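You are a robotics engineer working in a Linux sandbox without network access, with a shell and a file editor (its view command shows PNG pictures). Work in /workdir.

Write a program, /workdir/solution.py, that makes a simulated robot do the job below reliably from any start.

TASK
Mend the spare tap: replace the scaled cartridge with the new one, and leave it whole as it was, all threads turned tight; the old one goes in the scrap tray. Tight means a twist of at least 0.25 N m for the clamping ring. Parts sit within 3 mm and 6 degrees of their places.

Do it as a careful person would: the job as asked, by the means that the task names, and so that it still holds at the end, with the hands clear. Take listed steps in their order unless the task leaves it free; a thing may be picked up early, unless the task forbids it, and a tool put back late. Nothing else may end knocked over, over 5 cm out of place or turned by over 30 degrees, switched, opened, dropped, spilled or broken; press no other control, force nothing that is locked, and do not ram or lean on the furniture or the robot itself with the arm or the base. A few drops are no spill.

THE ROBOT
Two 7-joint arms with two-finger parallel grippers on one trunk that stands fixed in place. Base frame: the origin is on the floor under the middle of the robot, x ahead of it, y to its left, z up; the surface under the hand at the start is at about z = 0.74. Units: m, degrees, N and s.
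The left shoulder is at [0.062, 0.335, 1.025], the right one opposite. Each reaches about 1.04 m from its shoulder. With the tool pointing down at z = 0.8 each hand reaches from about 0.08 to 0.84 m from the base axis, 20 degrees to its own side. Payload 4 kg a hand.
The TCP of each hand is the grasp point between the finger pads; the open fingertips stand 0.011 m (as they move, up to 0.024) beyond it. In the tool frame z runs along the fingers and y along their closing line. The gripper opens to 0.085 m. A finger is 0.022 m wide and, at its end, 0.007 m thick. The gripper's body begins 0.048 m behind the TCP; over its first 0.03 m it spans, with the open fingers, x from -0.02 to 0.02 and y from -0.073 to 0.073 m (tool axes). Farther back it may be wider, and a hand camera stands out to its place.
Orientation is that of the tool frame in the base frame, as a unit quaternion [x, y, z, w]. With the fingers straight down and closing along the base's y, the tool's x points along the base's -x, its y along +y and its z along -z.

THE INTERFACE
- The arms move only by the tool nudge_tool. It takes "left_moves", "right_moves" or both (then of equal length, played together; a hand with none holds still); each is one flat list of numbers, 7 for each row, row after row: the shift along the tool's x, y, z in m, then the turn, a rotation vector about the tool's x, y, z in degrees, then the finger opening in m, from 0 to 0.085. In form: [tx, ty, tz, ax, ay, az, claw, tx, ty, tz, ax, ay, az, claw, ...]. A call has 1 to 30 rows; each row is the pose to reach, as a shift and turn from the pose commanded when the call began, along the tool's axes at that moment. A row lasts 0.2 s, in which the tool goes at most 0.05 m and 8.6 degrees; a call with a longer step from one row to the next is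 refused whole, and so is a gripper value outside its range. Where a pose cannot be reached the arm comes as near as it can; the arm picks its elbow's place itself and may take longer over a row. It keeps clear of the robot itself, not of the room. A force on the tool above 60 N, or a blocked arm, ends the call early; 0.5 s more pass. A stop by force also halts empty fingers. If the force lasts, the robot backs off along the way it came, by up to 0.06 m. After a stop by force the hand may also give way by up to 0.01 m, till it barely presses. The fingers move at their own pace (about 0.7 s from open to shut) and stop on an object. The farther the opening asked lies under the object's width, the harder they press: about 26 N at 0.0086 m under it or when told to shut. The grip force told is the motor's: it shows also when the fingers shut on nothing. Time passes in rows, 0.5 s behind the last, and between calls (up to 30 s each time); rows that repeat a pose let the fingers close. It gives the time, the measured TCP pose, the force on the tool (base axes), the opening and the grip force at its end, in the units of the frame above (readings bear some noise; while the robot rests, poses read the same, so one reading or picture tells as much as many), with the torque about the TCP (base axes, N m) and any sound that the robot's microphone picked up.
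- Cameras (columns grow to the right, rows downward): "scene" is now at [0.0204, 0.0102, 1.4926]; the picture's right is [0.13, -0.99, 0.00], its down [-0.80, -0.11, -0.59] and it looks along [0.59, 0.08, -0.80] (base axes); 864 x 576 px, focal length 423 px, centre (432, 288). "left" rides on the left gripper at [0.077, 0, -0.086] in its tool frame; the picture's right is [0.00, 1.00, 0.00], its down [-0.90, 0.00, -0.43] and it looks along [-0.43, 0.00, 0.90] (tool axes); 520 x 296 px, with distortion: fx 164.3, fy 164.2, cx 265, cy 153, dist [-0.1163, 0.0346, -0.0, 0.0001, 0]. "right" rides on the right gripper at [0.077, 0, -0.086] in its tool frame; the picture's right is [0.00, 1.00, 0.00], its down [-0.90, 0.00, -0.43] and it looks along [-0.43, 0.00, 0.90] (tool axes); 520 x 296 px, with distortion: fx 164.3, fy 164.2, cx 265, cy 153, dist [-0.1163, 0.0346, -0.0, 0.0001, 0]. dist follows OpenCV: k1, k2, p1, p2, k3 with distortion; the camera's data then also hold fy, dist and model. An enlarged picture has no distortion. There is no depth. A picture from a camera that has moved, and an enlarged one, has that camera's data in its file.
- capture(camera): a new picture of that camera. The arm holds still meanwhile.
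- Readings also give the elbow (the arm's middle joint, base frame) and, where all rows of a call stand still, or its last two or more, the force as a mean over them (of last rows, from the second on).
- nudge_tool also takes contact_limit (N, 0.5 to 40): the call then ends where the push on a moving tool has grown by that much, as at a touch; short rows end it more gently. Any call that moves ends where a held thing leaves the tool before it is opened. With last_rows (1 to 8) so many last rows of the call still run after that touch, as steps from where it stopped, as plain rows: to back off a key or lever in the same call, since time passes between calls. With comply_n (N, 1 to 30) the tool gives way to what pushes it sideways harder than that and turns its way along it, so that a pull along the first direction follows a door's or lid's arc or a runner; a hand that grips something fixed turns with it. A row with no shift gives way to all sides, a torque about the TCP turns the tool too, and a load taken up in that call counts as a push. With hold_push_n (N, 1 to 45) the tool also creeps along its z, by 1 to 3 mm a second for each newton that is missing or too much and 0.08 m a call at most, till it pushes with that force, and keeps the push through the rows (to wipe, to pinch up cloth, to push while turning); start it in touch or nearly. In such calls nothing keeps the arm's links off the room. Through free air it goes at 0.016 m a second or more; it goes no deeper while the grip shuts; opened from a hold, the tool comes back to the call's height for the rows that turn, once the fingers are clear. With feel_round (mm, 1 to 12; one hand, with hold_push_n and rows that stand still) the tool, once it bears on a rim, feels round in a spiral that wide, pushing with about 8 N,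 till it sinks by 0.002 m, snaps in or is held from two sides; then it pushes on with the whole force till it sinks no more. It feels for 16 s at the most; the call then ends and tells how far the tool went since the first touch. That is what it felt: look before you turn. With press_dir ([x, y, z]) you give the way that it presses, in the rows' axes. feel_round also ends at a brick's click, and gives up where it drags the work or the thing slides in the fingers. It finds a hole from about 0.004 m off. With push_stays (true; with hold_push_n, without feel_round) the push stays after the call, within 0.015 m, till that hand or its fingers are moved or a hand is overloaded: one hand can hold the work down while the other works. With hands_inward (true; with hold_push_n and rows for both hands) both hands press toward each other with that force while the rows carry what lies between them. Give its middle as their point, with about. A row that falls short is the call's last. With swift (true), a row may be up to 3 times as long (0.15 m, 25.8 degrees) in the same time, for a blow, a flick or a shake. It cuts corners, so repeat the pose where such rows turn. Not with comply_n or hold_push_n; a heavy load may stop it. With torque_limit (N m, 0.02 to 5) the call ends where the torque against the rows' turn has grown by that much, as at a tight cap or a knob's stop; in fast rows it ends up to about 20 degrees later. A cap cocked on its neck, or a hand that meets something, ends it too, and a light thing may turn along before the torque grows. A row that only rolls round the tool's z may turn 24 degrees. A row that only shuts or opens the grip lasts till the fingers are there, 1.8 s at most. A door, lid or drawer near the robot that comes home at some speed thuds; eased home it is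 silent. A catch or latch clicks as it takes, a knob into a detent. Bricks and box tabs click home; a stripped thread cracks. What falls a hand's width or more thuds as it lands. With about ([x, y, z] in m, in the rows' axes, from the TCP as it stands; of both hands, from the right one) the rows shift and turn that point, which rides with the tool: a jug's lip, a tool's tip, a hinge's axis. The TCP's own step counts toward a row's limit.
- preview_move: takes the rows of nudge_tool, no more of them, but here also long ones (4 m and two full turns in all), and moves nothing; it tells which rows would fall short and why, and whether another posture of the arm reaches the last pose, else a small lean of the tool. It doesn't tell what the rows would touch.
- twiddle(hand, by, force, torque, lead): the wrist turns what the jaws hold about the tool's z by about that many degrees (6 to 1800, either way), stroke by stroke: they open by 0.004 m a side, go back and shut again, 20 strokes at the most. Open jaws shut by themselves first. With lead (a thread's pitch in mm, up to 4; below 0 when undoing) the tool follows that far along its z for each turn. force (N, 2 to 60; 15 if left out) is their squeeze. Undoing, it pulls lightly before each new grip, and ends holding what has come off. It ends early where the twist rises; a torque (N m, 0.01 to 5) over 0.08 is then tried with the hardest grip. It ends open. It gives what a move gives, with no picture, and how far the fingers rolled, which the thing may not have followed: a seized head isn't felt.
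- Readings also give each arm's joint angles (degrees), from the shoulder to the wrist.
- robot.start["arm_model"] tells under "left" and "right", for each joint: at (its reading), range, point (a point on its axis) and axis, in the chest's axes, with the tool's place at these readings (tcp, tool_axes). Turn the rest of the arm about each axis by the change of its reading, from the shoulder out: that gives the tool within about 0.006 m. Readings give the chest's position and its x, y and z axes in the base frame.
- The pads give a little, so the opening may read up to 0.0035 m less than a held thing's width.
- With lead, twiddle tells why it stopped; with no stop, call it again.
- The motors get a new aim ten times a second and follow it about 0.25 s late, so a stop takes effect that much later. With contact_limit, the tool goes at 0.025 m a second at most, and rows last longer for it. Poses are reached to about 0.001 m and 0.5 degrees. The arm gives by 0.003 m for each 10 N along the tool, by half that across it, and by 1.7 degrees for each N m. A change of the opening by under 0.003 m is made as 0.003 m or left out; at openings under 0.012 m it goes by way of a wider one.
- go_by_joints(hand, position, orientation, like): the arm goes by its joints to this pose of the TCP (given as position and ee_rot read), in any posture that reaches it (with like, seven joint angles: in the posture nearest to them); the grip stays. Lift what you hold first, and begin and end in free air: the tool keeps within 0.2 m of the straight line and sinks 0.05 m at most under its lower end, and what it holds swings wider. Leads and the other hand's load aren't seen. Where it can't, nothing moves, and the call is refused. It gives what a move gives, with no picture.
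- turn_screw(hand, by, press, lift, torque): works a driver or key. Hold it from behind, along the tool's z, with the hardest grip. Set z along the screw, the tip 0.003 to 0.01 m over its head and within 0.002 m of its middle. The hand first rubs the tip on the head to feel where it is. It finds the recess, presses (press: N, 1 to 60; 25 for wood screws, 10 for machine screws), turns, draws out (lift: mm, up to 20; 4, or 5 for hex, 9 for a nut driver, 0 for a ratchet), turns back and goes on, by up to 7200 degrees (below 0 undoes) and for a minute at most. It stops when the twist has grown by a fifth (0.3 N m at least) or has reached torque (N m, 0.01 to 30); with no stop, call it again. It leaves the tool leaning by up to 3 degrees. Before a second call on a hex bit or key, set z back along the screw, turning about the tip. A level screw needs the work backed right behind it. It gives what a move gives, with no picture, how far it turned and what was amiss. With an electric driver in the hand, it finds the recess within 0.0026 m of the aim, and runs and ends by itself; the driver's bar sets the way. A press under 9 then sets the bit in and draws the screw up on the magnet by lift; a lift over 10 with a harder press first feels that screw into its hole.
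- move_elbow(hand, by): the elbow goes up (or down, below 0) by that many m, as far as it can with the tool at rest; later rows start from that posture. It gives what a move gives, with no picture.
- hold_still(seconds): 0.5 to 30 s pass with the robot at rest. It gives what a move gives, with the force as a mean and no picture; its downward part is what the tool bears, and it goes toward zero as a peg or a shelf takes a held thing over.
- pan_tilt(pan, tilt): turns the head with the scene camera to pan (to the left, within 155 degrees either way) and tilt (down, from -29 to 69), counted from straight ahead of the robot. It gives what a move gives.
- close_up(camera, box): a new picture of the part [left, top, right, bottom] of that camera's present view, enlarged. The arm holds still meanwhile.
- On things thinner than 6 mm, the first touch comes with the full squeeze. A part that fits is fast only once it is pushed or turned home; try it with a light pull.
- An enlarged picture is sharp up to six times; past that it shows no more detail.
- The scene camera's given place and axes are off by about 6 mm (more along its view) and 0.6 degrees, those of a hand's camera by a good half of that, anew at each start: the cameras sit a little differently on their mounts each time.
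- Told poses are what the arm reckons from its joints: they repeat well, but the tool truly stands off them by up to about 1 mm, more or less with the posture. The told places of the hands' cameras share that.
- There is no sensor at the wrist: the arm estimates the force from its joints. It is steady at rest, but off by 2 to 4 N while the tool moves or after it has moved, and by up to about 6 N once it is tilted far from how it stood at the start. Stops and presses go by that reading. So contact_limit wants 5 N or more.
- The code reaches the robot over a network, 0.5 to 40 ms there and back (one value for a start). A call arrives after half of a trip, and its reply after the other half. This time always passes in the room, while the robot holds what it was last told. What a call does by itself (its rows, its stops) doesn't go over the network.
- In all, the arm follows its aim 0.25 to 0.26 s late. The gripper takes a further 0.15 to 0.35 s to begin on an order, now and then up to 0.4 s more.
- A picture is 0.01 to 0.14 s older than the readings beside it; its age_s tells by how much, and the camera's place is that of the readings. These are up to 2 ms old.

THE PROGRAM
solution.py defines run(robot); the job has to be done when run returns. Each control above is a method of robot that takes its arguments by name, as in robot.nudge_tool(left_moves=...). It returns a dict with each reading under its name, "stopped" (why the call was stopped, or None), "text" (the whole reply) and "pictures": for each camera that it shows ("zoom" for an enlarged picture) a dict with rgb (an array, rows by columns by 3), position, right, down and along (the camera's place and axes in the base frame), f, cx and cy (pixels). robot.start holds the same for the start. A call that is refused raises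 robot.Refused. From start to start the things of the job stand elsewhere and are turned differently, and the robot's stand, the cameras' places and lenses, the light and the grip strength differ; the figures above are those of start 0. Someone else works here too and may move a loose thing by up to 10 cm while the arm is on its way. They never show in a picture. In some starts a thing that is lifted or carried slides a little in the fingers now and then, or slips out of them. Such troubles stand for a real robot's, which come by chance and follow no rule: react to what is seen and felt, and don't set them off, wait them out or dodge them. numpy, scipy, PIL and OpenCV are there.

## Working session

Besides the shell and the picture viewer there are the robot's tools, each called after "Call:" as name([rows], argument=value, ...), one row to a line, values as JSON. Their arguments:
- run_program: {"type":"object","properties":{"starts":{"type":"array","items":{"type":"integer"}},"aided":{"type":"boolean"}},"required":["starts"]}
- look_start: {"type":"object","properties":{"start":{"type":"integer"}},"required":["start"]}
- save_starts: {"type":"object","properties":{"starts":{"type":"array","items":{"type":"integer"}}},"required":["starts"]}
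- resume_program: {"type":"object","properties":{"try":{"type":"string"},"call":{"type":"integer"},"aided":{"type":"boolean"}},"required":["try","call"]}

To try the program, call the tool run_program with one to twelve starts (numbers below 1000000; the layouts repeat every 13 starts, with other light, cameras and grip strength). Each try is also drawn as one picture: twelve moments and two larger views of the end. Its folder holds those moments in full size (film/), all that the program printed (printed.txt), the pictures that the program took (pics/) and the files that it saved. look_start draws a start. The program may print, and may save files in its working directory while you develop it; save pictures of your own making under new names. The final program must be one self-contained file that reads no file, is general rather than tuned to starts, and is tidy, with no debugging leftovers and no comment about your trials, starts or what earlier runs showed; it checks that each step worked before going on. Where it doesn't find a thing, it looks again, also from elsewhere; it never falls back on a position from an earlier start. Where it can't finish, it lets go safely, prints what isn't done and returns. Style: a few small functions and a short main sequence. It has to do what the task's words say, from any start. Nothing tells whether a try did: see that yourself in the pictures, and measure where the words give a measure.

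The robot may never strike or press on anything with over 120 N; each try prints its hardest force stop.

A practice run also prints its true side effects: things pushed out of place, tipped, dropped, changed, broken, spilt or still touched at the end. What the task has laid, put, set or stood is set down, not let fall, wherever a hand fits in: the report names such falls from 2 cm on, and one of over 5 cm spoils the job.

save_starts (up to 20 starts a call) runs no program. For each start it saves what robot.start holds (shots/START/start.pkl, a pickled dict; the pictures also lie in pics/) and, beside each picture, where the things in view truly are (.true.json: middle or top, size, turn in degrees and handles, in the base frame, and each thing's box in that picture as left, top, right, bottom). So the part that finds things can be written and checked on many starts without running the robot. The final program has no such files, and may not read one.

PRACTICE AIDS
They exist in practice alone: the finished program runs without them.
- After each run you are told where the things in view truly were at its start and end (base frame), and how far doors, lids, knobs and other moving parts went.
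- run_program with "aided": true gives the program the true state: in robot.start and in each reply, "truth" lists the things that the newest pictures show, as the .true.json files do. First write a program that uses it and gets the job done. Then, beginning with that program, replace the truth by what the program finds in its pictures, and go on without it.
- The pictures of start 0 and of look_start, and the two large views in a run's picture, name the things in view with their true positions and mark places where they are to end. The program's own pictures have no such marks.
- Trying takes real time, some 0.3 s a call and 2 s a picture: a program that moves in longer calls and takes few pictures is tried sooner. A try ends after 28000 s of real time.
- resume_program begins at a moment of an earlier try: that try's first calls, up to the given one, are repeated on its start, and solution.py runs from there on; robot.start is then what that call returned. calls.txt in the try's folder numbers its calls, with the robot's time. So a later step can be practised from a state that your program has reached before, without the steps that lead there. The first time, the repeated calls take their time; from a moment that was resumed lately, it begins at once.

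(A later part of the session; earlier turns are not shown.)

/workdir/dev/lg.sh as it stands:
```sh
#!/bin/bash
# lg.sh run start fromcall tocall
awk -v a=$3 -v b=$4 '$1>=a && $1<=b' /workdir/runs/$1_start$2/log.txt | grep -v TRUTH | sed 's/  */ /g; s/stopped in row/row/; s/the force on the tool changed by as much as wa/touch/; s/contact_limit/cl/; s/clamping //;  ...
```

```bash
cd /workdir/dev; W=230 ./lg.sh 043 73 238 275 | grep -v "FIT .* match=0.[012]"; echo; W=230 ./lg.sh 043 71 186 200; echo;  W=230 ./lg.sh 043 64 192 206
```

```text
 238 453.4 FIT 42 ring match=0.56 col=1.00 p=[0.6415 0.0126 0.9272] h=57.5 tilt=0.2 TRUE [0.641, 0.012, 0.934] yaw -57.0 tilt 0 err=[0.5 0.5 0.7]
 238 453.4 HOLD ring shift [-0.6 0.1 0.9] turn [-0. -0.1 0.3] now [ 0.5 0.2 23.4]
 238 453.4 FIT 43 tap match=0.58 col=0.75 p=[0.6411 0.013 0.7491] h=-82.7 tilt=0.0 TRUE [0.645, -0.021, 0.812] yaw 7.0 tilt 0 err=[0.3 1.3 1.1]
 239 454.8 l p=[0.6415 0.0132 0.9139] h=-92.3 tilt=0.0 err=[ 0.3 -0.3 0.4] F=[0.0, 1.8, -0.2] Tz=0.02 w=0.048 wr=61 q56=6,84 
 240 455.5 l p=[0.6407 0.0144 0.9084] h=-92.3 tilt=0.0 err=[-0.5 0.9 -0.1] F=[-0.5, 1.1, -0.5] Tz=0.02 w=0.048 wr=61 q56=6,82 
 241 456.2 l p=[0.6412 0.0134 0.9042] h=-92.3 tilt=0.5 err=[-0. -0.1 -1.3] F=[-0.4, 1.9, -0.4] Tz=0.02 w=0.048 wr=61 q56=7,83 
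 241 456.2 INJECTED catch on ring
 242 458.2 l p=[0.6412 0.0135 0.9052] h=-92.3 tilt=0.5 err=[0. 0. 0.] F=[-0.1, 1.6, 0.2] Tz=0.0 w=0.048 wr=61 q56=7,83 {'inj': 1} 
 243 459.3 l p=[0.6412 0.0135 0.9052] h=-92.3 tilt=0.5 err=[-0. 0. 17.7] F=[0.0, 1.4, 0.2] Tz=0.0 w=0.048 wr=61 q56=7,83 {'cl': 6} ['row 3 (left hand): touchs asked; the commanded p']
 243 459.3 put_on ring high 0.0147 off [-0. 0.]
 244 470.6 l p=[0.6412 0.0136 0.9047] h=-92.6 tilt=0.4 err= F=[-2.3, 2.0, 0.3] Tz=-0.03 w=0.048 wr=61 q56=7,82 {'hold_push_n': 10, 'feel_round': 3} ['the left tool went since the first touch: [0.0, 0.0001, -0.0005]', 'row 2 (left 
 244 470.6 put_on ring high 0.0142 off [-0. 0.0001]
 245 471.9 l p=[0.6434 0.0127 0.9138] h=-92.6 tilt=0.4 err=[ 2.2 -0.9 -25.1] F=[-0.5, 1.5, 7.5] Tz=0.01 w=0.048 wr=61 q56=7,84 {'cl': 10} ['row 4 (left hand): touchs asked; the commanded p']
 246 472.6 l p=[0.6412 0.0134 0.9039] h=-92.7 tilt=0.4 err= F=[-4.0, 0.9, -2.6] Tz=0.01 w=0.048 wr=61 q56=7,82 
 247 473.7 l p=[0.6412 0.0134 0.9039] h=-92.6 tilt=0.4 err=[ 0. -0. 80.] F=[-2.4, 0.5, -0.9] Tz=0.01 w=0.048 wr=61 q56=7,82 {'cl': 6} ['row 3 (left hand): touchs asked; the commanded p']
 248 475.0 l p=[0.6423 0.0134 0.9037] h=-92.6 tilt=0.4 err= F=[-0.4, 1.3, -0.5] Tz=0.0 w=0.0688 wr=61 q56=7,82 
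 249 475.9 l p=[0.6422 0.0134 0.9493] h=-92.8 tilt=0.5 err=[-0. 0.3 0.6] F=[0.6, 2.1, -2.1] Tz=-0.11 w=0.0688 wr=62 q56=7,90 
 249 475.9 MISHAP the part caught on the tap
 250 478.0 l p=[0.6408 0.09 0.9759] h=-89.7 tilt=0.3 err=[-0.3 0.3 -0.2] F=[-1.3, 1.8, -0.8] Tz=-0.03 w=0.0852 wr=65 q56=6,87 
 253 481.4 l p=[ 0.6401 -0.0116 0.9752] h=-89.8 tilt=0.2 err=[-1. -0.2 -0.9] F=[0.4, 2.0, -0.5] Tz=-0.12 w=0.0852 wr=58 q56=6,98 
 256 485.2 l p=[0.6205 0.0008 0.9766] h=-150.2 tilt=0.2 err=[ 0.5 -0. 0.5] F=[-0.7, 1.6, -0.4] Tz=0.04 w=0.0852 wr=115 q56=13,92 
 258 486.2 FIT 44 ring match=0.72 col=0.91 p=[0.641 0.0136 0.8709] h=-82.6 tilt=0.3 TRUE [0.641, 0.012, 0.878] yaw -57.0 tilt 0 err=[0. 1.6 0.4]
 258 486.2 FIT 45 ring match=0.67 col=0.89 p=[0.6415 0.0132 0.8715] h=-81.8 tilt=3.1 TRUE [0.641, 0.012, 0.878] yaw -57.0 tilt 0 err=[0.2 1.4 1. ]
 258 486.2 FOUND ring views 3 at [0.6411 0.013 0.8941] match 0.81 [0.641 0.0136 0.8784] tilt 0 TRUE [0.641, 0.012, 0.878] tilt 0
 259 494.9 l p=[0.6414 0.013 0.9351] h=-82.7 tilt=0.4 err=[ 0.3 -0. 0.2] F=[-0.4, 0.9, 0.5] Tz=0.0 w=0.0684 wr=52 q56=5,86 
 261 495.9 FIT 46 tap match=0.61 col=0.66 p=[0.641 0.0128 0.7491] h=-82.6 tilt=0.0 TRUE [0.645, -0.021, 0.812] yaw 7.0 tilt 0 err=[0.3 1.1 1.1]
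 262 496.9 l p=[0.6411 0.0132 0.9289] h=-82.7 tilt=0.2 err=[ 0.1 0.4 -1. ] F=[-0.2, 1.9, 0.7] Tz=0.08 w=0.0684 wr=52 q56=5,87 
 263 499.2 l p=[0.6407 0.0122 0.8953] h=-82.2 tilt=0.5 err=[-0.3 -0.6 0.5] F=[-1.3, 1.2, 0.6] Tz=-0.02 w=0.0684 wr=52 q56=4,81 {'cl': 8} 
 264 501.0 l p=[0.6414 0.0126 0.8956] h=-82.5 tilt=0.4 err= F=[-0.1, 1.1, 0.2] Tz=-0.03 w=0.0476 wr=52 q56=5,81 
 265 502.1 l p=[0.6414 0.0126 0.8956] h=-82.5 tilt=0.4 err= F=[-0.1, 1.2, 0.1] Tz=-0.05 w=0.0616 wr=52 q56=5,81 
 266 506.1 l p=[0.6411 0.0122 0.8959] h=124.6 tilt=0.3 err= F=[1.0, 1.6, -1.0] Tz=-0.02 w=0.0616 wr=-133 q56=-53,91 
 268 507.1 FIT 47 tap match=0.62 col=0.61 p=[0.6414 0.0135 0.7491] h=-82.7 tilt=0.0 TRUE [0.645, -0.021, 0.812] yaw 7.0 tilt 0 err=[0.6 1.7 1.1]
 269 508.2 l p=[0.6415 0.0142 0.895 ] h=124.5 tilt=0.2 err=[ 0.1 0.7 -0.3] F=[-0.6, 0.8, -1.6] Tz=-0.07 w=0.0616 wr=-132 q56=-53,91 
 270 508.9 l p=[0.6419 0.0128 0.8946] h=124.5 tilt=0.6 err=[ 0.5 -0.7 -0.8] F=[-0.8, 1.0, -2.6] Tz=-0.05 w=0.0616 wr=-133 q56=-53,92 
 271 509.6 l p=[0.641 0.0133 0.8957] h=124.5 tilt=0.4 err=[-0.4 -0.2 0.4] F=[-0.4, 1.0, -2.6] Tz=-0.1 w=0.0616 wr=-132 q56=-52,91 
 272 511.4 l p=[0.6405 0.0127 0.8964] h=124.5 tilt=0.2 err= F=[-3.0, 0.2, -2.2] Tz=-0.06 w=0.0472 wr=-132 q56=-52,91 
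 273 512.2 l p=[0.6405 0.0128 0.8964] h=124.5 tilt=0.2 err=[0. 0.1 2.5] F=[-3.8, 0.7, 1.9] Tz=-0.05 w=0.0472 wr=-132 q56=-52,91 
 274 512.9 l p=[0.6406 0.0128 0.8964] h=123.1 tilt=0.4 err= F=[-3.8, 1.1, 2.5] Tz=0.01 w=0.0472 wr=-131 q56=-52,91 
 275 513.6 l p=[0.6406 0.0128 0.8964] h=121.8 tilt=0.3 err= F=[-3.7, 1.3, 2.1] Tz=-0.06 w=0.0472 wr=-130 q56=-52,91 

 186 314.1 r p=[ 0.5912 -0.0897 0.9126] h=89.2 tilt=0.5 err=[-0.5 -0.1 -0.2] F=[-0.2, 0.8, -0.1] Tz=0.11 w=0.0476 wr=-66 q56=-2,69 
 187 314.8 r p=[ 0.5917 -0.0899 0.9083] h=89.2 tilt=0.5 err=[-0. -0.3 0.5] F=[0.0, -0.3, 0.8] Tz=0.11 w=0.0476 wr=-66 q56=-2,69 
 188 315.5 r p=[ 0.5917 -0.0894 0.9043] h=89.2 tilt=0.5 err=[-0. 0.2 -0.5] F=[-0.5, -0.2, 0.7] Tz=0.14 w=0.0476 wr=-66 q56=-2,68 
 188 315.5 INJECTED catch on ring
 189 317.3 r p=[ 0.5919 -0.0894 0.9046] h=89.2 tilt=0.5 err=[0. 0. 0.] F=[-0.2, 0.1, 1.0] Tz=0.13 w=0.0472 wr=-66 q56=-2,68 {'inj': 1} 
 190 318.3 r p=[ 0.5919 -0.0894 0.9046] h=89.2 tilt=0.5 err=[ 0.2 0.2 17.8] F=[-0.4, 0.3, 1.3] Tz=0.15 w=0.0472 wr=-66 q56=-2,68 {'cl': 6} ['row 3 (right hand): touchs asked; the commanded ']
 190 318.3 put_on ring high 0.0148 off [0.0002 0.0002]
 191 335.4 r p=[ 0.5922 -0.0889 0.9011] h=89.5 tilt=0.3 err= F=[-2.8, 2.3, 2.1] Tz=0.11 w=0.0472 wr=-66 q56=-0,68 {'hold_push_n': 10, 'feel_round': 3} ['the right tool went since the first touch: [0.0, 0.0006, -0.0035]']
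 191 335.4 put_on ring high 0.0113 off [0.0005 0.0007]
 192 336.8 r p=[ 0.5922 -0.0889 0.9011] h=88.9 tilt=0.3 err=[ 0. 0. -36.8] F=[-1.8, 2.3, 0.0] Tz=0.26 w=0.0472 wr=-65 q56=-1,68 {'cl': 10} ['row 4 (right hand): touchs asked; the commanded ']
 193 337.5 r p=[ 0.5922 -0.089 0.9011] h=88.6 tilt=0.2 err= F=[-2.8, 3.1, 0.4] Tz=0.28 w=0.0472 wr=-65 q56=-1,68 
 194 338.6 r p=[ 0.5922 -0.089 0.9011] h=88.6 tilt=0.3 err=[ 0. -0. 80.] F=[-2.2, 2.2, 0.5] Tz=0.21 w=0.0472 wr=-65 q56=-1,68 {'cl': 6} ['row 3 (right hand): touchs asked; the commanded ']
 195 339.7 r p=[ 0.5936 -0.0913 0.9009] h=88.5 tilt=0.5 err= F=[0.0, 0.7, -0.1] Tz=0.11 w=0.0684 wr=-65 q56=-0,68 
 196 340.6 r p=[ 0.5932 -0.0914 0.9457] h=88.5 tilt=0.5 err=[-0.1 -0.3 -0.2] F=[-0.1, -0.2, 0.2] Tz=-0.02 w=0.0684 wr=-65 q56=0,74 
 196 340.6 MISHAP the part caught on the tap
 197 342.6 r p=[ 0.5922 -0.1656 0.9755] h=90.2 tilt=0.1 err=[0.5 0.2 0.4] F=[-0.8, 1.1, 2.1] Tz=0.09 w=0.0852 wr=-73 q56=0,76 
 200 345.8 r p=[ 0.5918 -0.0655 0.9744] h=89.6 tilt=0.1 err=[ 0.1 -0.6 -0.7] F=[-0.6, 0.2, 2.0] Tz=0.02 w=0.0852 wr=-63 q56=1,81 

 192 342.9 FIT 36 ring match=0.61 col=1.00 p=[ 0.6937 -0.0882 0.9254] h=-149.3 tilt=0.5 TRUE [0.694, -0.089, 0.934] yaw 70.0 tilt 0 err=[-0.2 0.8 -1.1]
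 192 342.9 HOLD ring shift [-0.1 0. 0.4] turn [ 0. -0.2 0.1] now [-0.7 -0.1 23.1]
 192 342.9 FIT 37 tap match=0.65 col=0.80 p=[ 0.6926 -0.0885 0.7476] h=-89.7 tilt=0.0 TRUE [0.693, -0.124, 0.812] yaw 0.0 tilt 0 err=[-0.2 2.5 -0.4]
 193 344.4 r p=[ 0.6927 -0.0877 0.9121] h=90.4 tilt=0.3 err=[0.1 0.2 0.4] F=[-0.3, -0.1, -1.8] Tz=0.23 w=0.0473 wr=-66 q56=10,87 
 194 345.2 r p=[ 0.693 -0.0879 0.9071] h=90.4 tilt=0.4 err=[ 0.4 -0. 0.4] F=[-0.8, 0.3, -0.3] Tz=0.28 w=0.0473 wr=-66 q56=10,86 
 195 345.9 r p=[ 0.6928 -0.0878 0.903 ] h=90.5 tilt=0.8 err=[ 0.2 0.1 -0.7] F=[-1.7, -1.0, -2.3] Tz=0.17 w=0.0473 wr=-66 q56=10,84 
 195 345.9 INJECTED catch on ring
 196 348.0 r p=[ 0.6922 -0.0881 0.9029] h=90.4 tilt=0.6 err=[0. 0. 0.] F=[-1.1, -0.5, -0.8] Tz=0.2 w=0.0473 wr=-66 q56=10,84 {'inj': 1} 
 197 349.1 r p=[ 0.6922 -0.0881 0.9029] h=90.4 tilt=0.6 err=[-0.4 -0.2 17.2] F=[-0.2, 0.2, -1.5] Tz=0.19 w=0.0473 wr=-66 q56=10,84 {'cl': 6} ['row 3 (right hand): touchs asked; the commanded ']
 197 349.1 put_on ring high 0.0142 off [-0.0004 -0.0002]
 198 360.6 r p=[ 0.6924 -0.0874 0.9012] h=90.3 tilt=1.0 err= F=[-2.8, -0.1, -2.6] Tz=0.29 w=0.0473 wr=-66 q56=10,87 {'hold_push_n': 10, 'feel_round': 3} ['the right tool went since the first touch: [0.0002, 0.0008, -0.0018]', 'row
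 198 360.6 put_on ring high 0.0125 off [-0.0002 0.0005]
 199 363.3 r p=[ 0.6925 -0.0875 0.9369] h=90.4 tilt=1.0 err=[ 0.1 -0.1 -0.5] F=[0.6, -0.3, -3.3] Tz=-0.05 w=0.0473 wr=-66 q56=10,93 {'cl': 10} 
 200 367.1 r p=[ 0.5132 -0.1137 0.7929] h=89.8 tilt=0.4 err=[0.5 0.5 0.2] F=[-0.2, 0.1, -2.0] Tz=0.12 w=0.0473 wr=-55 q56=12,43 
 201 369.3 r p=[ 0.5128 -0.114 0.7706] h=89.8 tilt=0.3 err=[ 0.1 0.2 15.9] F=[-1.7, -1.3, 1.0] Tz=0.06 w=0.0473 wr=-54 q56=12,40 {'cl': 6} ['row 8 (right hand): touchs asked; the commanded ']
 202 370.4 r p=[ 0.5128 -0.114 0.7706] h=89.8 tilt=0.3 err=[ 0.1 0.2 15.9] F=[-1.1, -1.3, -0.8] Tz=0.06 w=0.0473 wr=-54 q56=12,40 {'cl': 6} ['row 2 (right hand): touchs asked; the commanded ']
 202 370.4 set down ring high 0.0079
 203 371.5 r p=[ 0.5128 -0.114 0.7706] h=89.8 tilt=0.3 err= F=[-0.9, -1.1, -1.1] Tz=0.06 w=0.0672 wr=-54 q56=12,40 
 204 372.4 r p=[ 0.5124 -0.1142 0.8158] h=89.8 tilt=0.4 err=[-0.2 -0. 0.2] F=[-2.0, 1.7, -1.2] Tz=0.09 w=0.0672 wr=-55 q56=12,46 
 204 372.4 MISHAP the ring did not go on
 205 377.0 r p=[ 0.3593 -0.3299 1.0844] h=60.0 tilt=0.3 err=[-0.7 0.1 -0.6] F=[-1.0, -0.1, -1.8] Tz=0.27 w=0.0672 wr=-61 q56=-0,80 
 206 377.0 CHANGE [ 0.5095 -0.1109 0.7546] 0.79
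```

```bash
cd /workdir/dev; grep -h "FIT .* tap match" ../runs/043_start73/log.txt | sed 's/  */ /g' | cut -c1-140 | awk '{print $1,$2,$6,$7,$8,$9,$10,$11,$12,$13,$14,$15,$16,$17,$18,$19}'; W=230 ./lg.sh 043 73 128 175 | grep -v "FIT .* match=0.[012]"
```

```text
8 10.6 match=0.55 col=0.97 p=[0.6503 0.008 0.748 ] h=-90.3 tilt=0.0      
11 21.8 match=0.54 col=1.00 p=[0.6426 0.0111 0.748 ] h=-90.3 tilt=0.0 TRUE [0.643, -0.024, 0.812] yaw 0.0
75 158.4 match=0.58 col=1.00 p=[0.6427 0.0106 0.7491] h=-90.5 tilt=0.0 TRUE [0.643, -0.024, 0.812] yaw 0.0 tilt
86 178.8 match=0.54 col=1.00 p=[0.6429 0.0101 0.7491] h=-89.8 tilt=0.0 TRUE [0.643, -0.024, 0.812] yaw 0.0 tilt
98 201.2 match=0.62 col=0.70 p=[0.6428 0.0107 0.7491] h=-89.8 tilt=0.0 TRUE [0.643, -0.024, 0.812] yaw 0.0 tilt
107 218.3 match=0.57 col=0.74 p=[0.6425 0.0116 0.7491] h=-89.4 tilt=0.0 TRUE [0.643, -0.024, 0.812] yaw 0.0 tilt
117 235.5 match=0.58 col=0.75 p=[0.6423 0.0116 0.7491] h=-89.4 tilt=0.0 TRUE [0.643, -0.024, 0.812] yaw 0.0 tilt
124 251.0 match=0.57 col=0.73 p=[0.6424 0.0118 0.7491] h=-89.4 tilt=0.0 TRUE [0.643, -0.023, 0.812] yaw 0.0 tilt
131 265.5 match=0.58 col=0.75 p=[0.6423 0.0121 0.7491] h=-89.4 tilt=0.0 TRUE [0.643, -0.023, 0.812] yaw 0.0 tilt
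154 307.5 match=0.63 col=0.71 p=[0.6427 0.0106 0.7491] h=-89.8 tilt=0.0 TRUE [0.643, -0.023, 0.812] yaw 0.0 tilt
164 326.5 match=0.56 col=0.75 p=[0.6422 0.012 0.7491] h=-88.5 tilt=0.0 TRUE [0.643, -0.023, 0.812] yaw 1.0 tilt
173 343.4 match=0.52 col=0.76 p=[0.6414 0.0129 0.7491] h=-85.8 tilt=0.0 TRUE [0.644, -0.022, 0.812] yaw 4.0 tilt
184 361.5 match=0.55 col=0.76 p=[0.6407 0.0139 0.7491] h=-82.9 tilt=0.0 TRUE [0.645, -0.021, 0.812] yaw 7.0 tilt
198 390.8 match=0.64 col=0.86 p=[0.641 0.0126 0.7491] h=-82.6 tilt=0.0 TRUE [0.645, -0.021, 0.812] yaw 7.0 tilt
223 429.9 match=0.54 col=0.90 p=[0.6413 0.0125 0.7491] h=-82.8 tilt=0.0 TRUE [0.645, -0.021, 0.812] yaw 7.0 tilt
238 453.4 match=0.58 col=0.75 p=[0.6411 0.013 0.7491] h=-82.7 tilt=0.0 TRUE [0.645, -0.021, 0.812] yaw 7.0 tilt
261 495.9 match=0.61 col=0.66 p=[0.641 0.0128 0.7491] h=-82.6 tilt=0.0 TRUE [0.645, -0.021, 0.812] yaw 7.0 tilt
268 507.1 match=0.62 col=0.61 p=[0.6414 0.0135 0.7491] h=-82.7 tilt=0.0 TRUE [0.645, -0.021, 0.812] yaw 7.0 tilt
283 529.1 match=0.65 col=0.63 p=[0.6416 0.0136 0.7491] h=-82.8 tilt=0.0 TRUE [0.645, -0.021, 0.812] yaw 7.0 tilt
294 549.5 match=0.63 col=0.63 p=[0.6419 0.0136 0.7491] h=-82.8 tilt=0.0 TRUE [0.645, -0.021, 0.812] yaw 7.0 tilt
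305 569.2 match=0.63 col=0.63 p=[0.6419 0.0139 0.7491] h=-82.8 tilt=0.0 TRUE [0.645, -0.021, 0.812] yaw 7.0 tilt
372 679.0 match=0.63 col=0.70 p=[0.6412 0.0132 0.7491] h=-82.7 tilt=0.0 TRUE [0.645, -0.021, 0.812] yaw 7.0 tilt
399 719.2 match=0.63 col=0.73 p=[0.6413 0.0131 0.7491] h=-82.7 tilt=0.0 TRUE [0.645, -0.021, 0.812] yaw 7.0 tilt
419 748.1 match=0.58 col=0.99 p=[0.6415 0.0128 0.7491] h=-82.8 tilt=0.0 TRUE [0.645, -0.021, 0.812] yaw 7.0 tilt
433 764.9 match=0.58 col=1.00 p=[0.6411 0.013 0.7491] h=-82.9 tilt=0.0 TRUE [0.645, -0.021, 0.812] yaw 7.0 tilt
 128 259.7 l p=[0.6429 0.0115 0.8957] h=108.3 tilt=0.2 err= F=[-0.1, 1.0, -1.7] Tz=-0.05 w=0.0608 wr=-119 q56=-46,89 
 129 264.5 l p=[0.6427 0.0124 0.896 ] h=-165.7 tilt=0.3 err= F=[-0.2, 0.6, -0.2] Tz=-0.02 w=0.0608 wr=121 q56=41,86 
 131 265.5 FIT 24 tap match=0.58 col=0.75 p=[0.6423 0.0121 0.7491] h=-89.4 tilt=0.0 TRUE [0.643, -0.023, 0.812] yaw 0.0 tilt 0 err=[-0.4 2.1 1.1]
 132 266.6 l p=[0.6423 0.0116 0.8949] h=-165.5 tilt=0.3 err=[-0. -0.5 -0.1] F=[-0.3, 1.4, -0.2] Tz=0.02 w=0.0608 wr=121 q56=41,87 
 133 268.2 l p=[0.6426 0.011 0.8953] h=-165.6 tilt=0.4 err= F=[0.0, -0.8, 0.1] Tz=0.07 w=0.048 wr=121 q56=41,87 
 134 268.9 l p=[0.6426 0.0111 0.8953] h=-165.6 tilt=0.4 err=[ 0. 0.1 -1.5] F=[0.3, -1.1, -1.3] Tz=0.08 w=0.048 wr=121 q56=41,87 
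 135 273.9 l p=[0.6426 0.0111 0.8962] h=111.1 tilt=0.4 err= F=[0.0, 1.0, -0.9] Tz=0.0 w=0.048 wr=-121 q56=-48,90 
 135 273.9 turned -277 stopped False ring z 0.0046
 136 275.1 l p=[0.6423 0.0119 0.9037] h=110.9 tilt=0.4 err=[-0.3 0.8 -0.5] F=[-0.8, 1.8, -1.4] Tz=-0.01 w=0.048 wr=-122 q56=-47,91 {'cl': 6} 
 136 275.1 INJECTED catch lift ring
 137 275.9 l p=[0.6424 0.0121 0.9081] h=110.9 tilt=0.4 err=[0.1 0.2 0.9] F=[-0.8, 2.4, -1.4] Tz=-0.04 w=0.048 wr=-122 q56=-47,92 {'cl': 10} 
 138 278.6 l p=[0.642 0.012 0.9225] h=111.0 tilt=0.3 err=[0. 0. 0.] F=[0.1, 1.6, -3.0] Tz=0.06 w=0.0248 wr=-122 q56=-47,93 {'inj': 1} 
 139 279.3 l p=[0.6421 0.0119 0.9229] h=111.0 tilt=0.1 err= F=[0.2, 1.6, -0.8] Tz=-0.01 w=0.0248 wr=-122 q56=-47,93 
 140 281.0 l p=[0.6427 0.0114 0.9105] h=111.0 tilt=0.2 err=[ 0.6 -0.5 67.6] F=[-0.8, 1.5, 0.7] Tz=-0.06 w=0.0248 wr=-122 q56=-47,91 {'cl': 6} ['row 6 (left hand): touchs asked; the commanded p']
 141 282.3 l p=[0.6428 0.0116 0.9104] h=111.0 tilt=0.3 err= F=[-0.6, 1.6, 0.4] Tz=-0.05 w=0.0676 wr=-122 q56=-47,91 
 142 283.2 l p=[0.6426 0.012 0.9555] h=111.0 tilt=0.1 err=[-0.2 0.2 0.1] F=[-1.5, 1.1, -0.9] Tz=-0.09 w=0.0676 wr=-125 q56=-46,97 
 142 283.2 MISHAP the ring slipped out of the hand
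 143 289.9 l p=[0.6426 0.0879 0.9761] h=-90.2 tilt=0.1 err=[ 0.3 -0.8 0. ] F=[-0.5, 1.1, 1.4] Tz=0.11 w=0.0852 wr=76 q56=-18,88 
 146 293.1 l p=[ 0.6421 -0.0123 0.9766] h=-90.1 tilt=0.2 err=[-0.2 0. 0.5] F=[0.0, 1.5, -1.7] Tz=-0.09 w=0.0852 wr=64 q56=-20,100 
 149 297.0 l p=[0.6208 0.0004 0.9764] h=-149.9 tilt=0.4 err=[-0.4 0.5 0.3] F=[-0.2, 0.7, -0.3] Tz=0.02 w=0.0852 wr=125 q56=-14,92 
 151 298.0 FIT 25 ring match=0.75 col=0.98 p=[0.6426 0.0116 0.871 ] h=-89.2 tilt=0.6 TRUE [0.643, 0.01, 0.878] yaw -124.0 tilt 0 err=[-0.4 1.5 0.5]
 151 298.0 FIT 26 ring match=0.71 col=0.98 p=[0.643 0.011 0.8718] h=-87.3 tilt=3.1 TRUE [0.643, 0.01, 0.878] yaw -124.0 tilt 0 err=[-0.3 1.3 1.2]
 151 298.0 FOUND ring views 3 at [0.6423 0.0121 0.8941] match 0.85 [0.6426 0.0115 0.8785] tilt 1 TRUE [0.643, 0.01, 0.878] tilt 0
 152 306.4 l p=[0.6424 0.0122 0.9346] h=-89.4 tilt=0.1 err=[ 0.1 0.1 -0.3] F=[-1.3, 1.7, 0.2] Tz=0.04 w=0.0684 wr=69 q56=-22,89 
 154 307.5 FIT 27 tap match=0.63 col=0.71 p=[0.6427 0.0106 0.7491] h=-89.8 tilt=0.0 TRUE [0.643, -0.023, 0.812] yaw 0.0 tilt 0 err=[-0.2 0.6 1.1]
 155 308.4 l p=[0.6424 0.0099 0.9297] h=-89.5 tilt=0.2 err=[-0.3 -0.7 -0.2] F=[-0.5, 0.5, -0.1] Tz=-0.03 w=0.0684 wr=69 q56=-22,88 
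 156 310.8 l p=[0.643 0.0105 0.8943] h=-90.0 tilt=0.2 err=[ 0.3 -0.1 -0.5] F=[-1.3, 0.0, 0.0] Tz=-0.15 w=0.0684 wr=70 q56=-22,83 {'cl': 8} 
 157 312.6 l p=[0.643 0.011 0.8954] h=-90.2 tilt=0.3 err= F=[0.4, 0.7, -0.6] Tz=-0.13 w=0.048 wr=71 q56=-22,83 
 158 313.3 l p=[0.643 0.011 0.8954] h=-90.2 tilt=0.3 err=[ 0. 0. -1.5] F=[0.8, 0.6, -2.5] Tz=-0.14 w=0.048 wr=70 q56=-22,83 
 159 317.7 l p=[0.6427 0.01 0.8967] h=134.1 tilt=0.1 err= F=[-2.0, 0.0, -0.6] Tz=-0.78 w=0.048 wr=-142 q56=-54,92 
 159 317.7 turned -224 stopped False ring z 0.0046
 160 318.9 l p=[0.6428 0.01 0.8965] h=134.8 tilt=0.3 err=[ 0.1 -0. -8.2] F=[-1.7, -1.6, -1.5] Tz=-0.05 w=0.048 wr=-144 q56=-54,93 {'cl': 6} ['row 3 (left hand): touchs asked; the commanded p']
 161 320.0 l p=[0.6431 0.0109 0.897 ] h=135.3 tilt=0.2 err= F=[-0.1, 0.8, 0.2] Tz=-0.13 w=0.0612 wr=-144 q56=-54,93 
 162 325.5 l p=[0.6434 0.0111 0.8972] h=-163.4 tilt=0.3 err= F=[-0.7, 0.2, -1.5] Tz=-0.03 w=0.0612 wr=117 q56=49,89 
 164 326.5 FIT 28 tap match=0.56 col=0.75 p=[0.6422 0.012 0.7491] h=-88.5 tilt=0.0 TRUE [0.643, -0.023, 0.812] yaw 1.0 tilt 0 err=[0. 2.1 1.1]
 165 327.6 l p=[0.6421 0.0115 0.8952] h=-163.4 tilt=0.3 err=[-0.1 -0.5 -0.2] F=[0.7, 1.5, -0.5] Tz=-0.03 w=0.0612 wr=116 q56=49,89 
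 166 329.2 l p=[0.6425 0.0111 0.8955] h=-163.4 tilt=0.3 err= F=[1.1, -0.4, -1.5] Tz=-0.06 w=0.0472 wr=116 q56=49,89 
 167 329.9 l p=[0.6425 0.0111 0.8955] h=-163.4 tilt=0.3 err=[ 0. 0. -1.5] F=[1.2, -0.6, -2.8] Tz=-0.04 w=0.0472 wr=116 q56=49,89 
 168 334.8 l p=[0.6416 0.0123 0.8971] h=107.4 tilt=0.1 err= F=[-0.8, 1.8, -0.7] Tz=-0.4 w=0.0472 wr=-121 q56=-37,86 
 168 334.8 turned -271 stopped False ring z 0.0046
 169 336.1 l p=[0.6416 0.0123 0.8971] h=107.6 tilt=0.1 err=[-0. -0. -8.] F=[-2.5, 1.9, -2.9] Tz=-0.09 w=0.0472 wr=-121 q56=-37,86 {'cl': 6} ['row 3 (left hand): touchs asked; the commanded p']
 170 337.5 l p=[0.6421 0.012 0.8972] h=108.1 tilt=0.1 err= F=[-1.3, 1.9, -0.8] Tz=-0.09 w=0.0616 wr=-122 q56=-37,86 
 171 342.4 l p=[0.643 0.0129 0.8972] h=-168.7 tilt=0.2 err= F=[-0.6, 0.4, -0.9] Tz=-0.17 w=0.0616 wr=121 q56=51,90 
 173 343.4 FIT 29 tap match=0.52 col=0.76 p=[0.6414 0.0129 0.7491] h=-85.8 tilt=0.0 TRUE [0.644, -0.022, 0.812] yaw 4.0 tilt 0 err=[-0.2 1.9 1.1]
 174 344.5 l p=[0.6415 0.0123 0.8959] h=-168.5 tilt=0.0 err=[ 0.1 -0.6 0.6] F=[-0.2, 1.0, -1.4] Tz=-0.13 w=0.0616 wr=121 q56=51,90 
 175 345.2 l p=[0.6407 0.0134 0.8951] h=-168.5 tilt=0.0 err=[-0.7 0.5 -0.2] F=[-0.3, 0.8, -0.7] Tz=-0.09 w=0.0616 wr=121 q56=51,90 
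```

```bash
cd /workdir/dev; W=230 ./lg.sh 043 73 175 204 | grep -v "FIT .* match=0.[012]"; grep TRUTH ../runs/043_start73/log.txt | sed -n 4,16p | cut -c1-160; for s in 65 67 68 70 71 74 53018 53024; do echo == $s; grep -E "turned|INJ|MISHAP|FOUND clamp|STEP" ../runs/043_start$s/log.txt | awk '/INJECTED catch lift clamping/{f=1} /STEP scrap/{f=0} f' | cut -c1-150; done
```

```text
 175 345.2 l p=[0.6407 0.0134 0.8951] h=-168.5 tilt=0.0 err=[-0.7 0.5 -0.2] F=[-0.3, 0.8, -0.7] Tz=-0.09 w=0.0616 wr=121 q56=51,90 
 176 345.9 l p=[0.6416 0.0123 0.8949] h=-168.5 tilt=0.0 err=[ 0.2 -0.6 -0.4] F=[-0.9, 0.3, -0.7] Tz=-0.09 w=0.0616 wr=121 q56=51,90 
 177 347.7 l p=[0.6417 0.0119 0.8951] h=-168.5 tilt=0.1 err= F=[0.0, -2.0, -0.8] Tz=-0.05 w=0.0476 wr=121 q56=51,90 
 178 348.4 l p=[0.6417 0.012 0.8952] h=-168.5 tilt=0.1 err=[ 0. 0.1 -1.4] F=[0.3, -2.4, -2.1] Tz=-0.06 w=0.0476 wr=121 q56=51,90 
 179 353.3 l p=[0.6409 0.0123 0.8976] h=106.9 tilt=0.1 err= F=[-2.2, 1.4, -1.7] Tz=-0.36 w=0.0476 wr=-118 q56=-44,88 
 179 353.3 turned -275 stopped False ring z 0.0046
 180 354.6 l p=[0.6414 0.0123 0.898 ] h=106.9 tilt=0.0 err=[ 0.5 -0. -7.6] F=[-0.5, 1.7, -3.1] Tz=-0.1 w=0.0476 wr=-118 q56=-44,88 {'cl': 6} ['row 3 (left hand): touchs asked; the commanded p']
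 181 355.7 l p=[0.6414 0.0123 0.8979] h=107.4 tilt=0.0 err= F=[-1.1, 1.8, -2.5] Tz=-0.07 w=0.0616 wr=-118 q56=-44,88 
 182 360.5 l p=[0.642 0.0131 0.8976] h=-166.3 tilt=0.3 err= F=[-0.6, 1.7, -0.8] Tz=-0.1 w=0.0616 wr=119 q56=49,89 
 184 361.5 FIT 30 tap match=0.55 col=0.76 p=[0.6407 0.0139 0.7491] h=-82.9 tilt=0.0 TRUE [0.645, -0.021, 0.812] yaw 7.0 tilt 0 err=[-0.2 2.2 1.1]
 185 362.5 l p=[0.6408 0.0135 0.8958] h=-166.0 tilt=0.2 err=[ 0.1 -0.4 0.5] F=[-1.0, 1.8, -1.7] Tz=-0.06 w=0.0616 wr=119 q56=49,89 
 186 364.4 l p=[0.6407 0.0132 0.896 ] h=-166.1 tilt=0.3 err= F=[-0.2, -0.7, -0.9] Tz=-0.04 w=0.048 wr=119 q56=49,88 
 187 365.1 l p=[0.6409 0.0134 0.8963] h=-166.1 tilt=0.3 err=[ 0.2 0.2 -1.2] F=[0.1, -0.9, -1.7] Tz=-0.03 w=0.048 wr=119 q56=49,89 
 188 370.1 l p=[0.6409 0.0127 0.8972] h=107.4 tilt=0.1 err= F=[0.1, -1.6, -0.5] Tz=-0.03 w=0.048 wr=-121 q56=-37,86 
 188 370.1 turned -274 stopped False ring z 0.0046
 189 371.0 l p=[0.6407 0.0142 0.9048] h=107.6 tilt=0.1 err=[-0.2 1.5 -0.4] F=[0.3, 0.6, -3.0] Tz=-0.19 w=0.048 wr=-121 q56=-37,87 {'cl': 6} 
 190 373.4 l p=[0.6412 0.0143 0.9396] h=107.6 tilt=0.1 err=[0.5 0.1 0.7] F=[-0.2, 2.4, -1.9] Tz=-0.05 w=0.048 wr=-122 q56=-36,92 {'cl': 10} 
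 191 380.4 l p=[ 0.4677 -0.1285 0.8038] h=-101.9 tilt=0.4 err=[5.2 4.8 7.2] F=[0.8, 1.0, 0.4] Tz=0.02 w=0.048 wr=55 q56=-2,61 
 192 381.3 l p=[ 0.4617 -0.1328 0.7962] h=-109.4 tilt=0.3 err=[-0.8 0.5 -0.4] F=[0.0, 1.4, -1.4] Tz=-0.01 w=0.048 wr=60 q56=0,59 
 193 383.9 l p=[ 0.4624 -0.1343 0.7655] h=-110.0 tilt=0.3 err=[-0.1 -1. 6.9] F=[0.0, 1.2, 0.2] Tz=0.1 w=0.048 wr=61 q56=0,56 {'cl': 6} ['row 10 (left hand): touchs asked; the commanded ']
 193 383.9 set down ring high -0.0011
 194 385.1 l p=[ 0.4628 -0.1334 0.7656] h=-110.0 tilt=0.3 err= F=[-0.1, 0.8, -0.1] Tz=0.09 w=0.068 wr=61 q56=0,56 
 195 386.1 l p=[ 0.4623 -0.1341 0.8111] h=-110.0 tilt=0.2 err=[-0.5 -0.5 0.5] F=[-1.3, 1.9, 0.2] Tz=0.05 w=0.068 wr=60 q56=1,61 
 195 386.1 STEP scrap scaled real 382
 196 389.8 l p=[0.6414 0.0148 0.9552] h=-83.1 tilt=0.4 err=[ 0.7 0.9 -2.2] F=[-0.8, 0.8, -0.3] Tz=0.09 w=0.0288 wr=56 q56=-3,91 
 198 390.8 FIT 31 tap match=0.64 col=0.86 p=[0.641 0.0126 0.7491] h=-82.6 tilt=0.0 TRUE [0.645, -0.021, 0.812] yaw 7.0 tilt 0 err=[0.3 0.9 1.1]
 199 391.8 l p=[0.6414 0.0119 0.9527] h=-82.3 tilt=0.2 err=[ 0.4 -0.7 0.3] F=[0.9, 1.8, 0.5] Tz=0.0 w=0.0288 wr=55 q56=-3,90 
 200 394.1 l p=[0.6409 0.0129 0.9177] h=-82.7 tilt=0.2 err=[-0.1 0.3 0.3] F=[1.2, 1.8, -1.1] Tz=0.08 w=0.0288 wr=55 q56=-3,84 {'cl': 8} 
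 201 395.4 l p=[0.6408 0.0129 0.9176] h=-82.7 tilt=0.2 err= F=[1.2, 1.8, -1.0] Tz=0.09 w=0.0092 wr=55 q56=-3,84 
 202 397.1 l p=[0.6405 0.0133 0.9387] h=-82.7 tilt=0.2 err=[-0.3 0.4 -0.2] F=[1.5, 1.6, -3.4] Tz=-0.18 w=0.0092 wr=55 q56=-3,88 {'cl': 10} 
 203 400.7 l p=[0.6107 0.1832 0.8695] h=-82.7 tilt=0.1 err=[-0.1 -0.2 -0.1] F=[-0.1, 1.7, -1.3] Tz=0.13 w=0.0092 wr=70 q56=-3,62 
  86  178.8 TRUTH new car [0.572, -0.162, 0.783] y-137.0 t0; clampin [0.643, 0.01, 0.874] y0.0 t0
  98  201.2 TRUTH new car [0.572, -0.162, 0.783] y-137.0 t0; clampin [0.643, 0.01, 0.874] y0.0 t0
 107  218.3 TRUTH new car [0.572, -0.162, 0.783] y-137.0 t0; clampin [0.643, 0.01, 0.874] y-150.0 t0
 117  235.5 TRUTH new car [0.572, -0.162, 0.783] y-137.0 t0; clampin [0.643, 0.01, 0.876] y130.0 t0
 124  251.0 TRUTH new car [0.572, -0.162, 0.783] y-137.0 t0; clampin [0.643, 0.01, 0.877] y46.0 t0
 131  265.5 TRUTH new car [0.572, -0.162, 0.783] y-137.0 t0; clampin [0.643, 0.01, 0.878] y-42.0 t0
 154  307.5 TRUTH new car [0.572, -0.162, 0.783] y-137.0 t0; clampin [0.643, 0.01, 0.878] y-124.0 t0
 164  326.5 TRUTH new car [0.572, -0.162, 0.783] y-137.0 t0; clampin [0.642, 0.01, 0.878] y-121.0 t0
 173  343.4 TRUTH new car [0.572, -0.162, 0.783] y-137.0 t0; clampin [0.642, 0.011, 0.878] y-117.0 t0
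 184  361.5 TRUTH new car [0.572, -0.162, 0.783] y-137.0 t0; clampin [0.641, 0.012, 0.878] y-114.0 t0
 198  390.8 TRUTH new car [0.572, -0.162, 0.783] y-137.0 t0
 223  429.9 TRUTH new car [0.642, 0.012, 0.925] y7.0 t0; clampin [0.462, -0.133, 0.747] y-57.0 t0
 238  453.4 TRUTH new car [0.642, 0.011, 0.875] y6.0 t0; clampin [0.641, 0.012, 0.934] y-57.0 t0
== 65
 115  219.6 INJECTED catch lift clamping ring
 121  228.8 MISHAP the clamping ring slipped out of the hand
 130  243.8 FOUND clamping ring views 3 at [0.6432 0.061  0.8924] match 0.55 [0.6423 0.062  0.8778] tilt 3 TRUE [0.642, 0.061, 0.88] tilt 3
 138  263.6 turned -226 stopped False ring z 0.0046
== 67
  88  163.8 INJECTED catch lift clamping ring
  94  173.1 MISHAP the clamping ring slipped out of the hand
 104  186.7 FOUND clamping ring views 3 at [ 0.6419 -0.0401  0.8924] match 0.76 [ 0.6426 -0.0396  0.8799] tilt 4 TRUE [0.643, -0.039, 0.881] tilt 3
 112  203.4 turned -95 stopped False ring z 0.0046
== 68
 114  202.9 INJECTED catch lift clamping ring
 120  211.5 MISHAP the clamping ring slipped out of the hand
 130  224.8 FOUND clamping ring views 3 at [ 0.6421 -0.0394  0.8929] match 0.81 [ 0.6427 -0.0394  0.8772] tilt 1 TRUE [0.642, -0.04, 0.878] tilt 0
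 138  242.5 turned -97 stopped False ring z 0.0046
== 70
 135  252.6 INJECTED catch lift clamping ring
 140  260.8 MISHAP the clamping ring slipped out of the hand
 149  276.2 FOUND clamping ring views 3 at [0.6425 0.0595 0.8931] match 0.77 [0.6465 0.0607 0.8853] tilt 24 TRUE [0.647, 0.061, 0.886] tilt 24
 172  328.8 FOUND clamping ring views 3 at [ 0.4549 -0.1118  0.7551] match 0.77 [ 0.4603 -0.1165  0.7476] tilt 0 TRUE [0.46, -0.117, 0.747] tilt 0
 182  347.5 MISHAP the clamping ring slipped out of the hand
 193  367.2 FOUND clamping ring views 3 at [ 0.4601 -0.1072  0.7551] match 0.79 [ 0.4657 -0.1122  0.7476] tilt 0 TRUE [0.466, -0.112, 0.747] tilt 0
== 71
 102  176.4 INJECTED catch lift clamping ring
 108  186.0 MISHAP the clamping ring slipped out of the hand
 118  199.4 FOUND clamping ring views 3 at [ 0.5927 -0.0902  0.8931] match 0.86 [ 0.5929 -0.0903  0.8774] tilt 1 TRUE [0.593, -0.09, 0.878] tilt 0
 126  216.5 turned -89 stopped False ring z 0.0046
 135  231.5 turned -245 stopped False ring z 0.0046
== 74
  93  179.1 INJECTED catch lift clamping ring
  99  188.2 MISHAP the clamping ring slipped out of the hand
 108  203.3 FOUND clamping ring views 3 at [0.6425 0.0617 0.8927] match 0.61 [0.6424 0.0631 0.8787] tilt 2 TRUE [0.642, 0.061, 0.881] tilt 3
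 116  223.3 turned -230 stopped False ring z 0.0046
== 53018
 143  264.0 INJECTED catch lift clamping ring
 149  272.6 MISHAP the clamping ring slipped out of the hand
 158  286.9 FOUND clamping ring views 3 at [0.5928 0.0588 0.8928] match 0.82 [0.5929 0.0594 0.8768] tilt 1 TRUE [0.593, 0.06, 0.878] tilt 0
 166  306.4 turned -227 stopped False ring z 0.0046
 177  323.4 turned -246 stopped False ring z 0.0046
== 53024
 102  187.6 INJECTED catch lift clamping ring
 108  197.1 MISHAP the clamping ring slipped out of the hand
 117  212.0 FOUND clamping ring views 3 at [0.5945 0.1104 0.894 ] match 0.60 [0.5936 0.1129 0.8796] tilt 3 TRUE [0.593, 0.111, 0.88] tilt 4
 125  231.5 turned -233 stopped False ring z 0.0046
```

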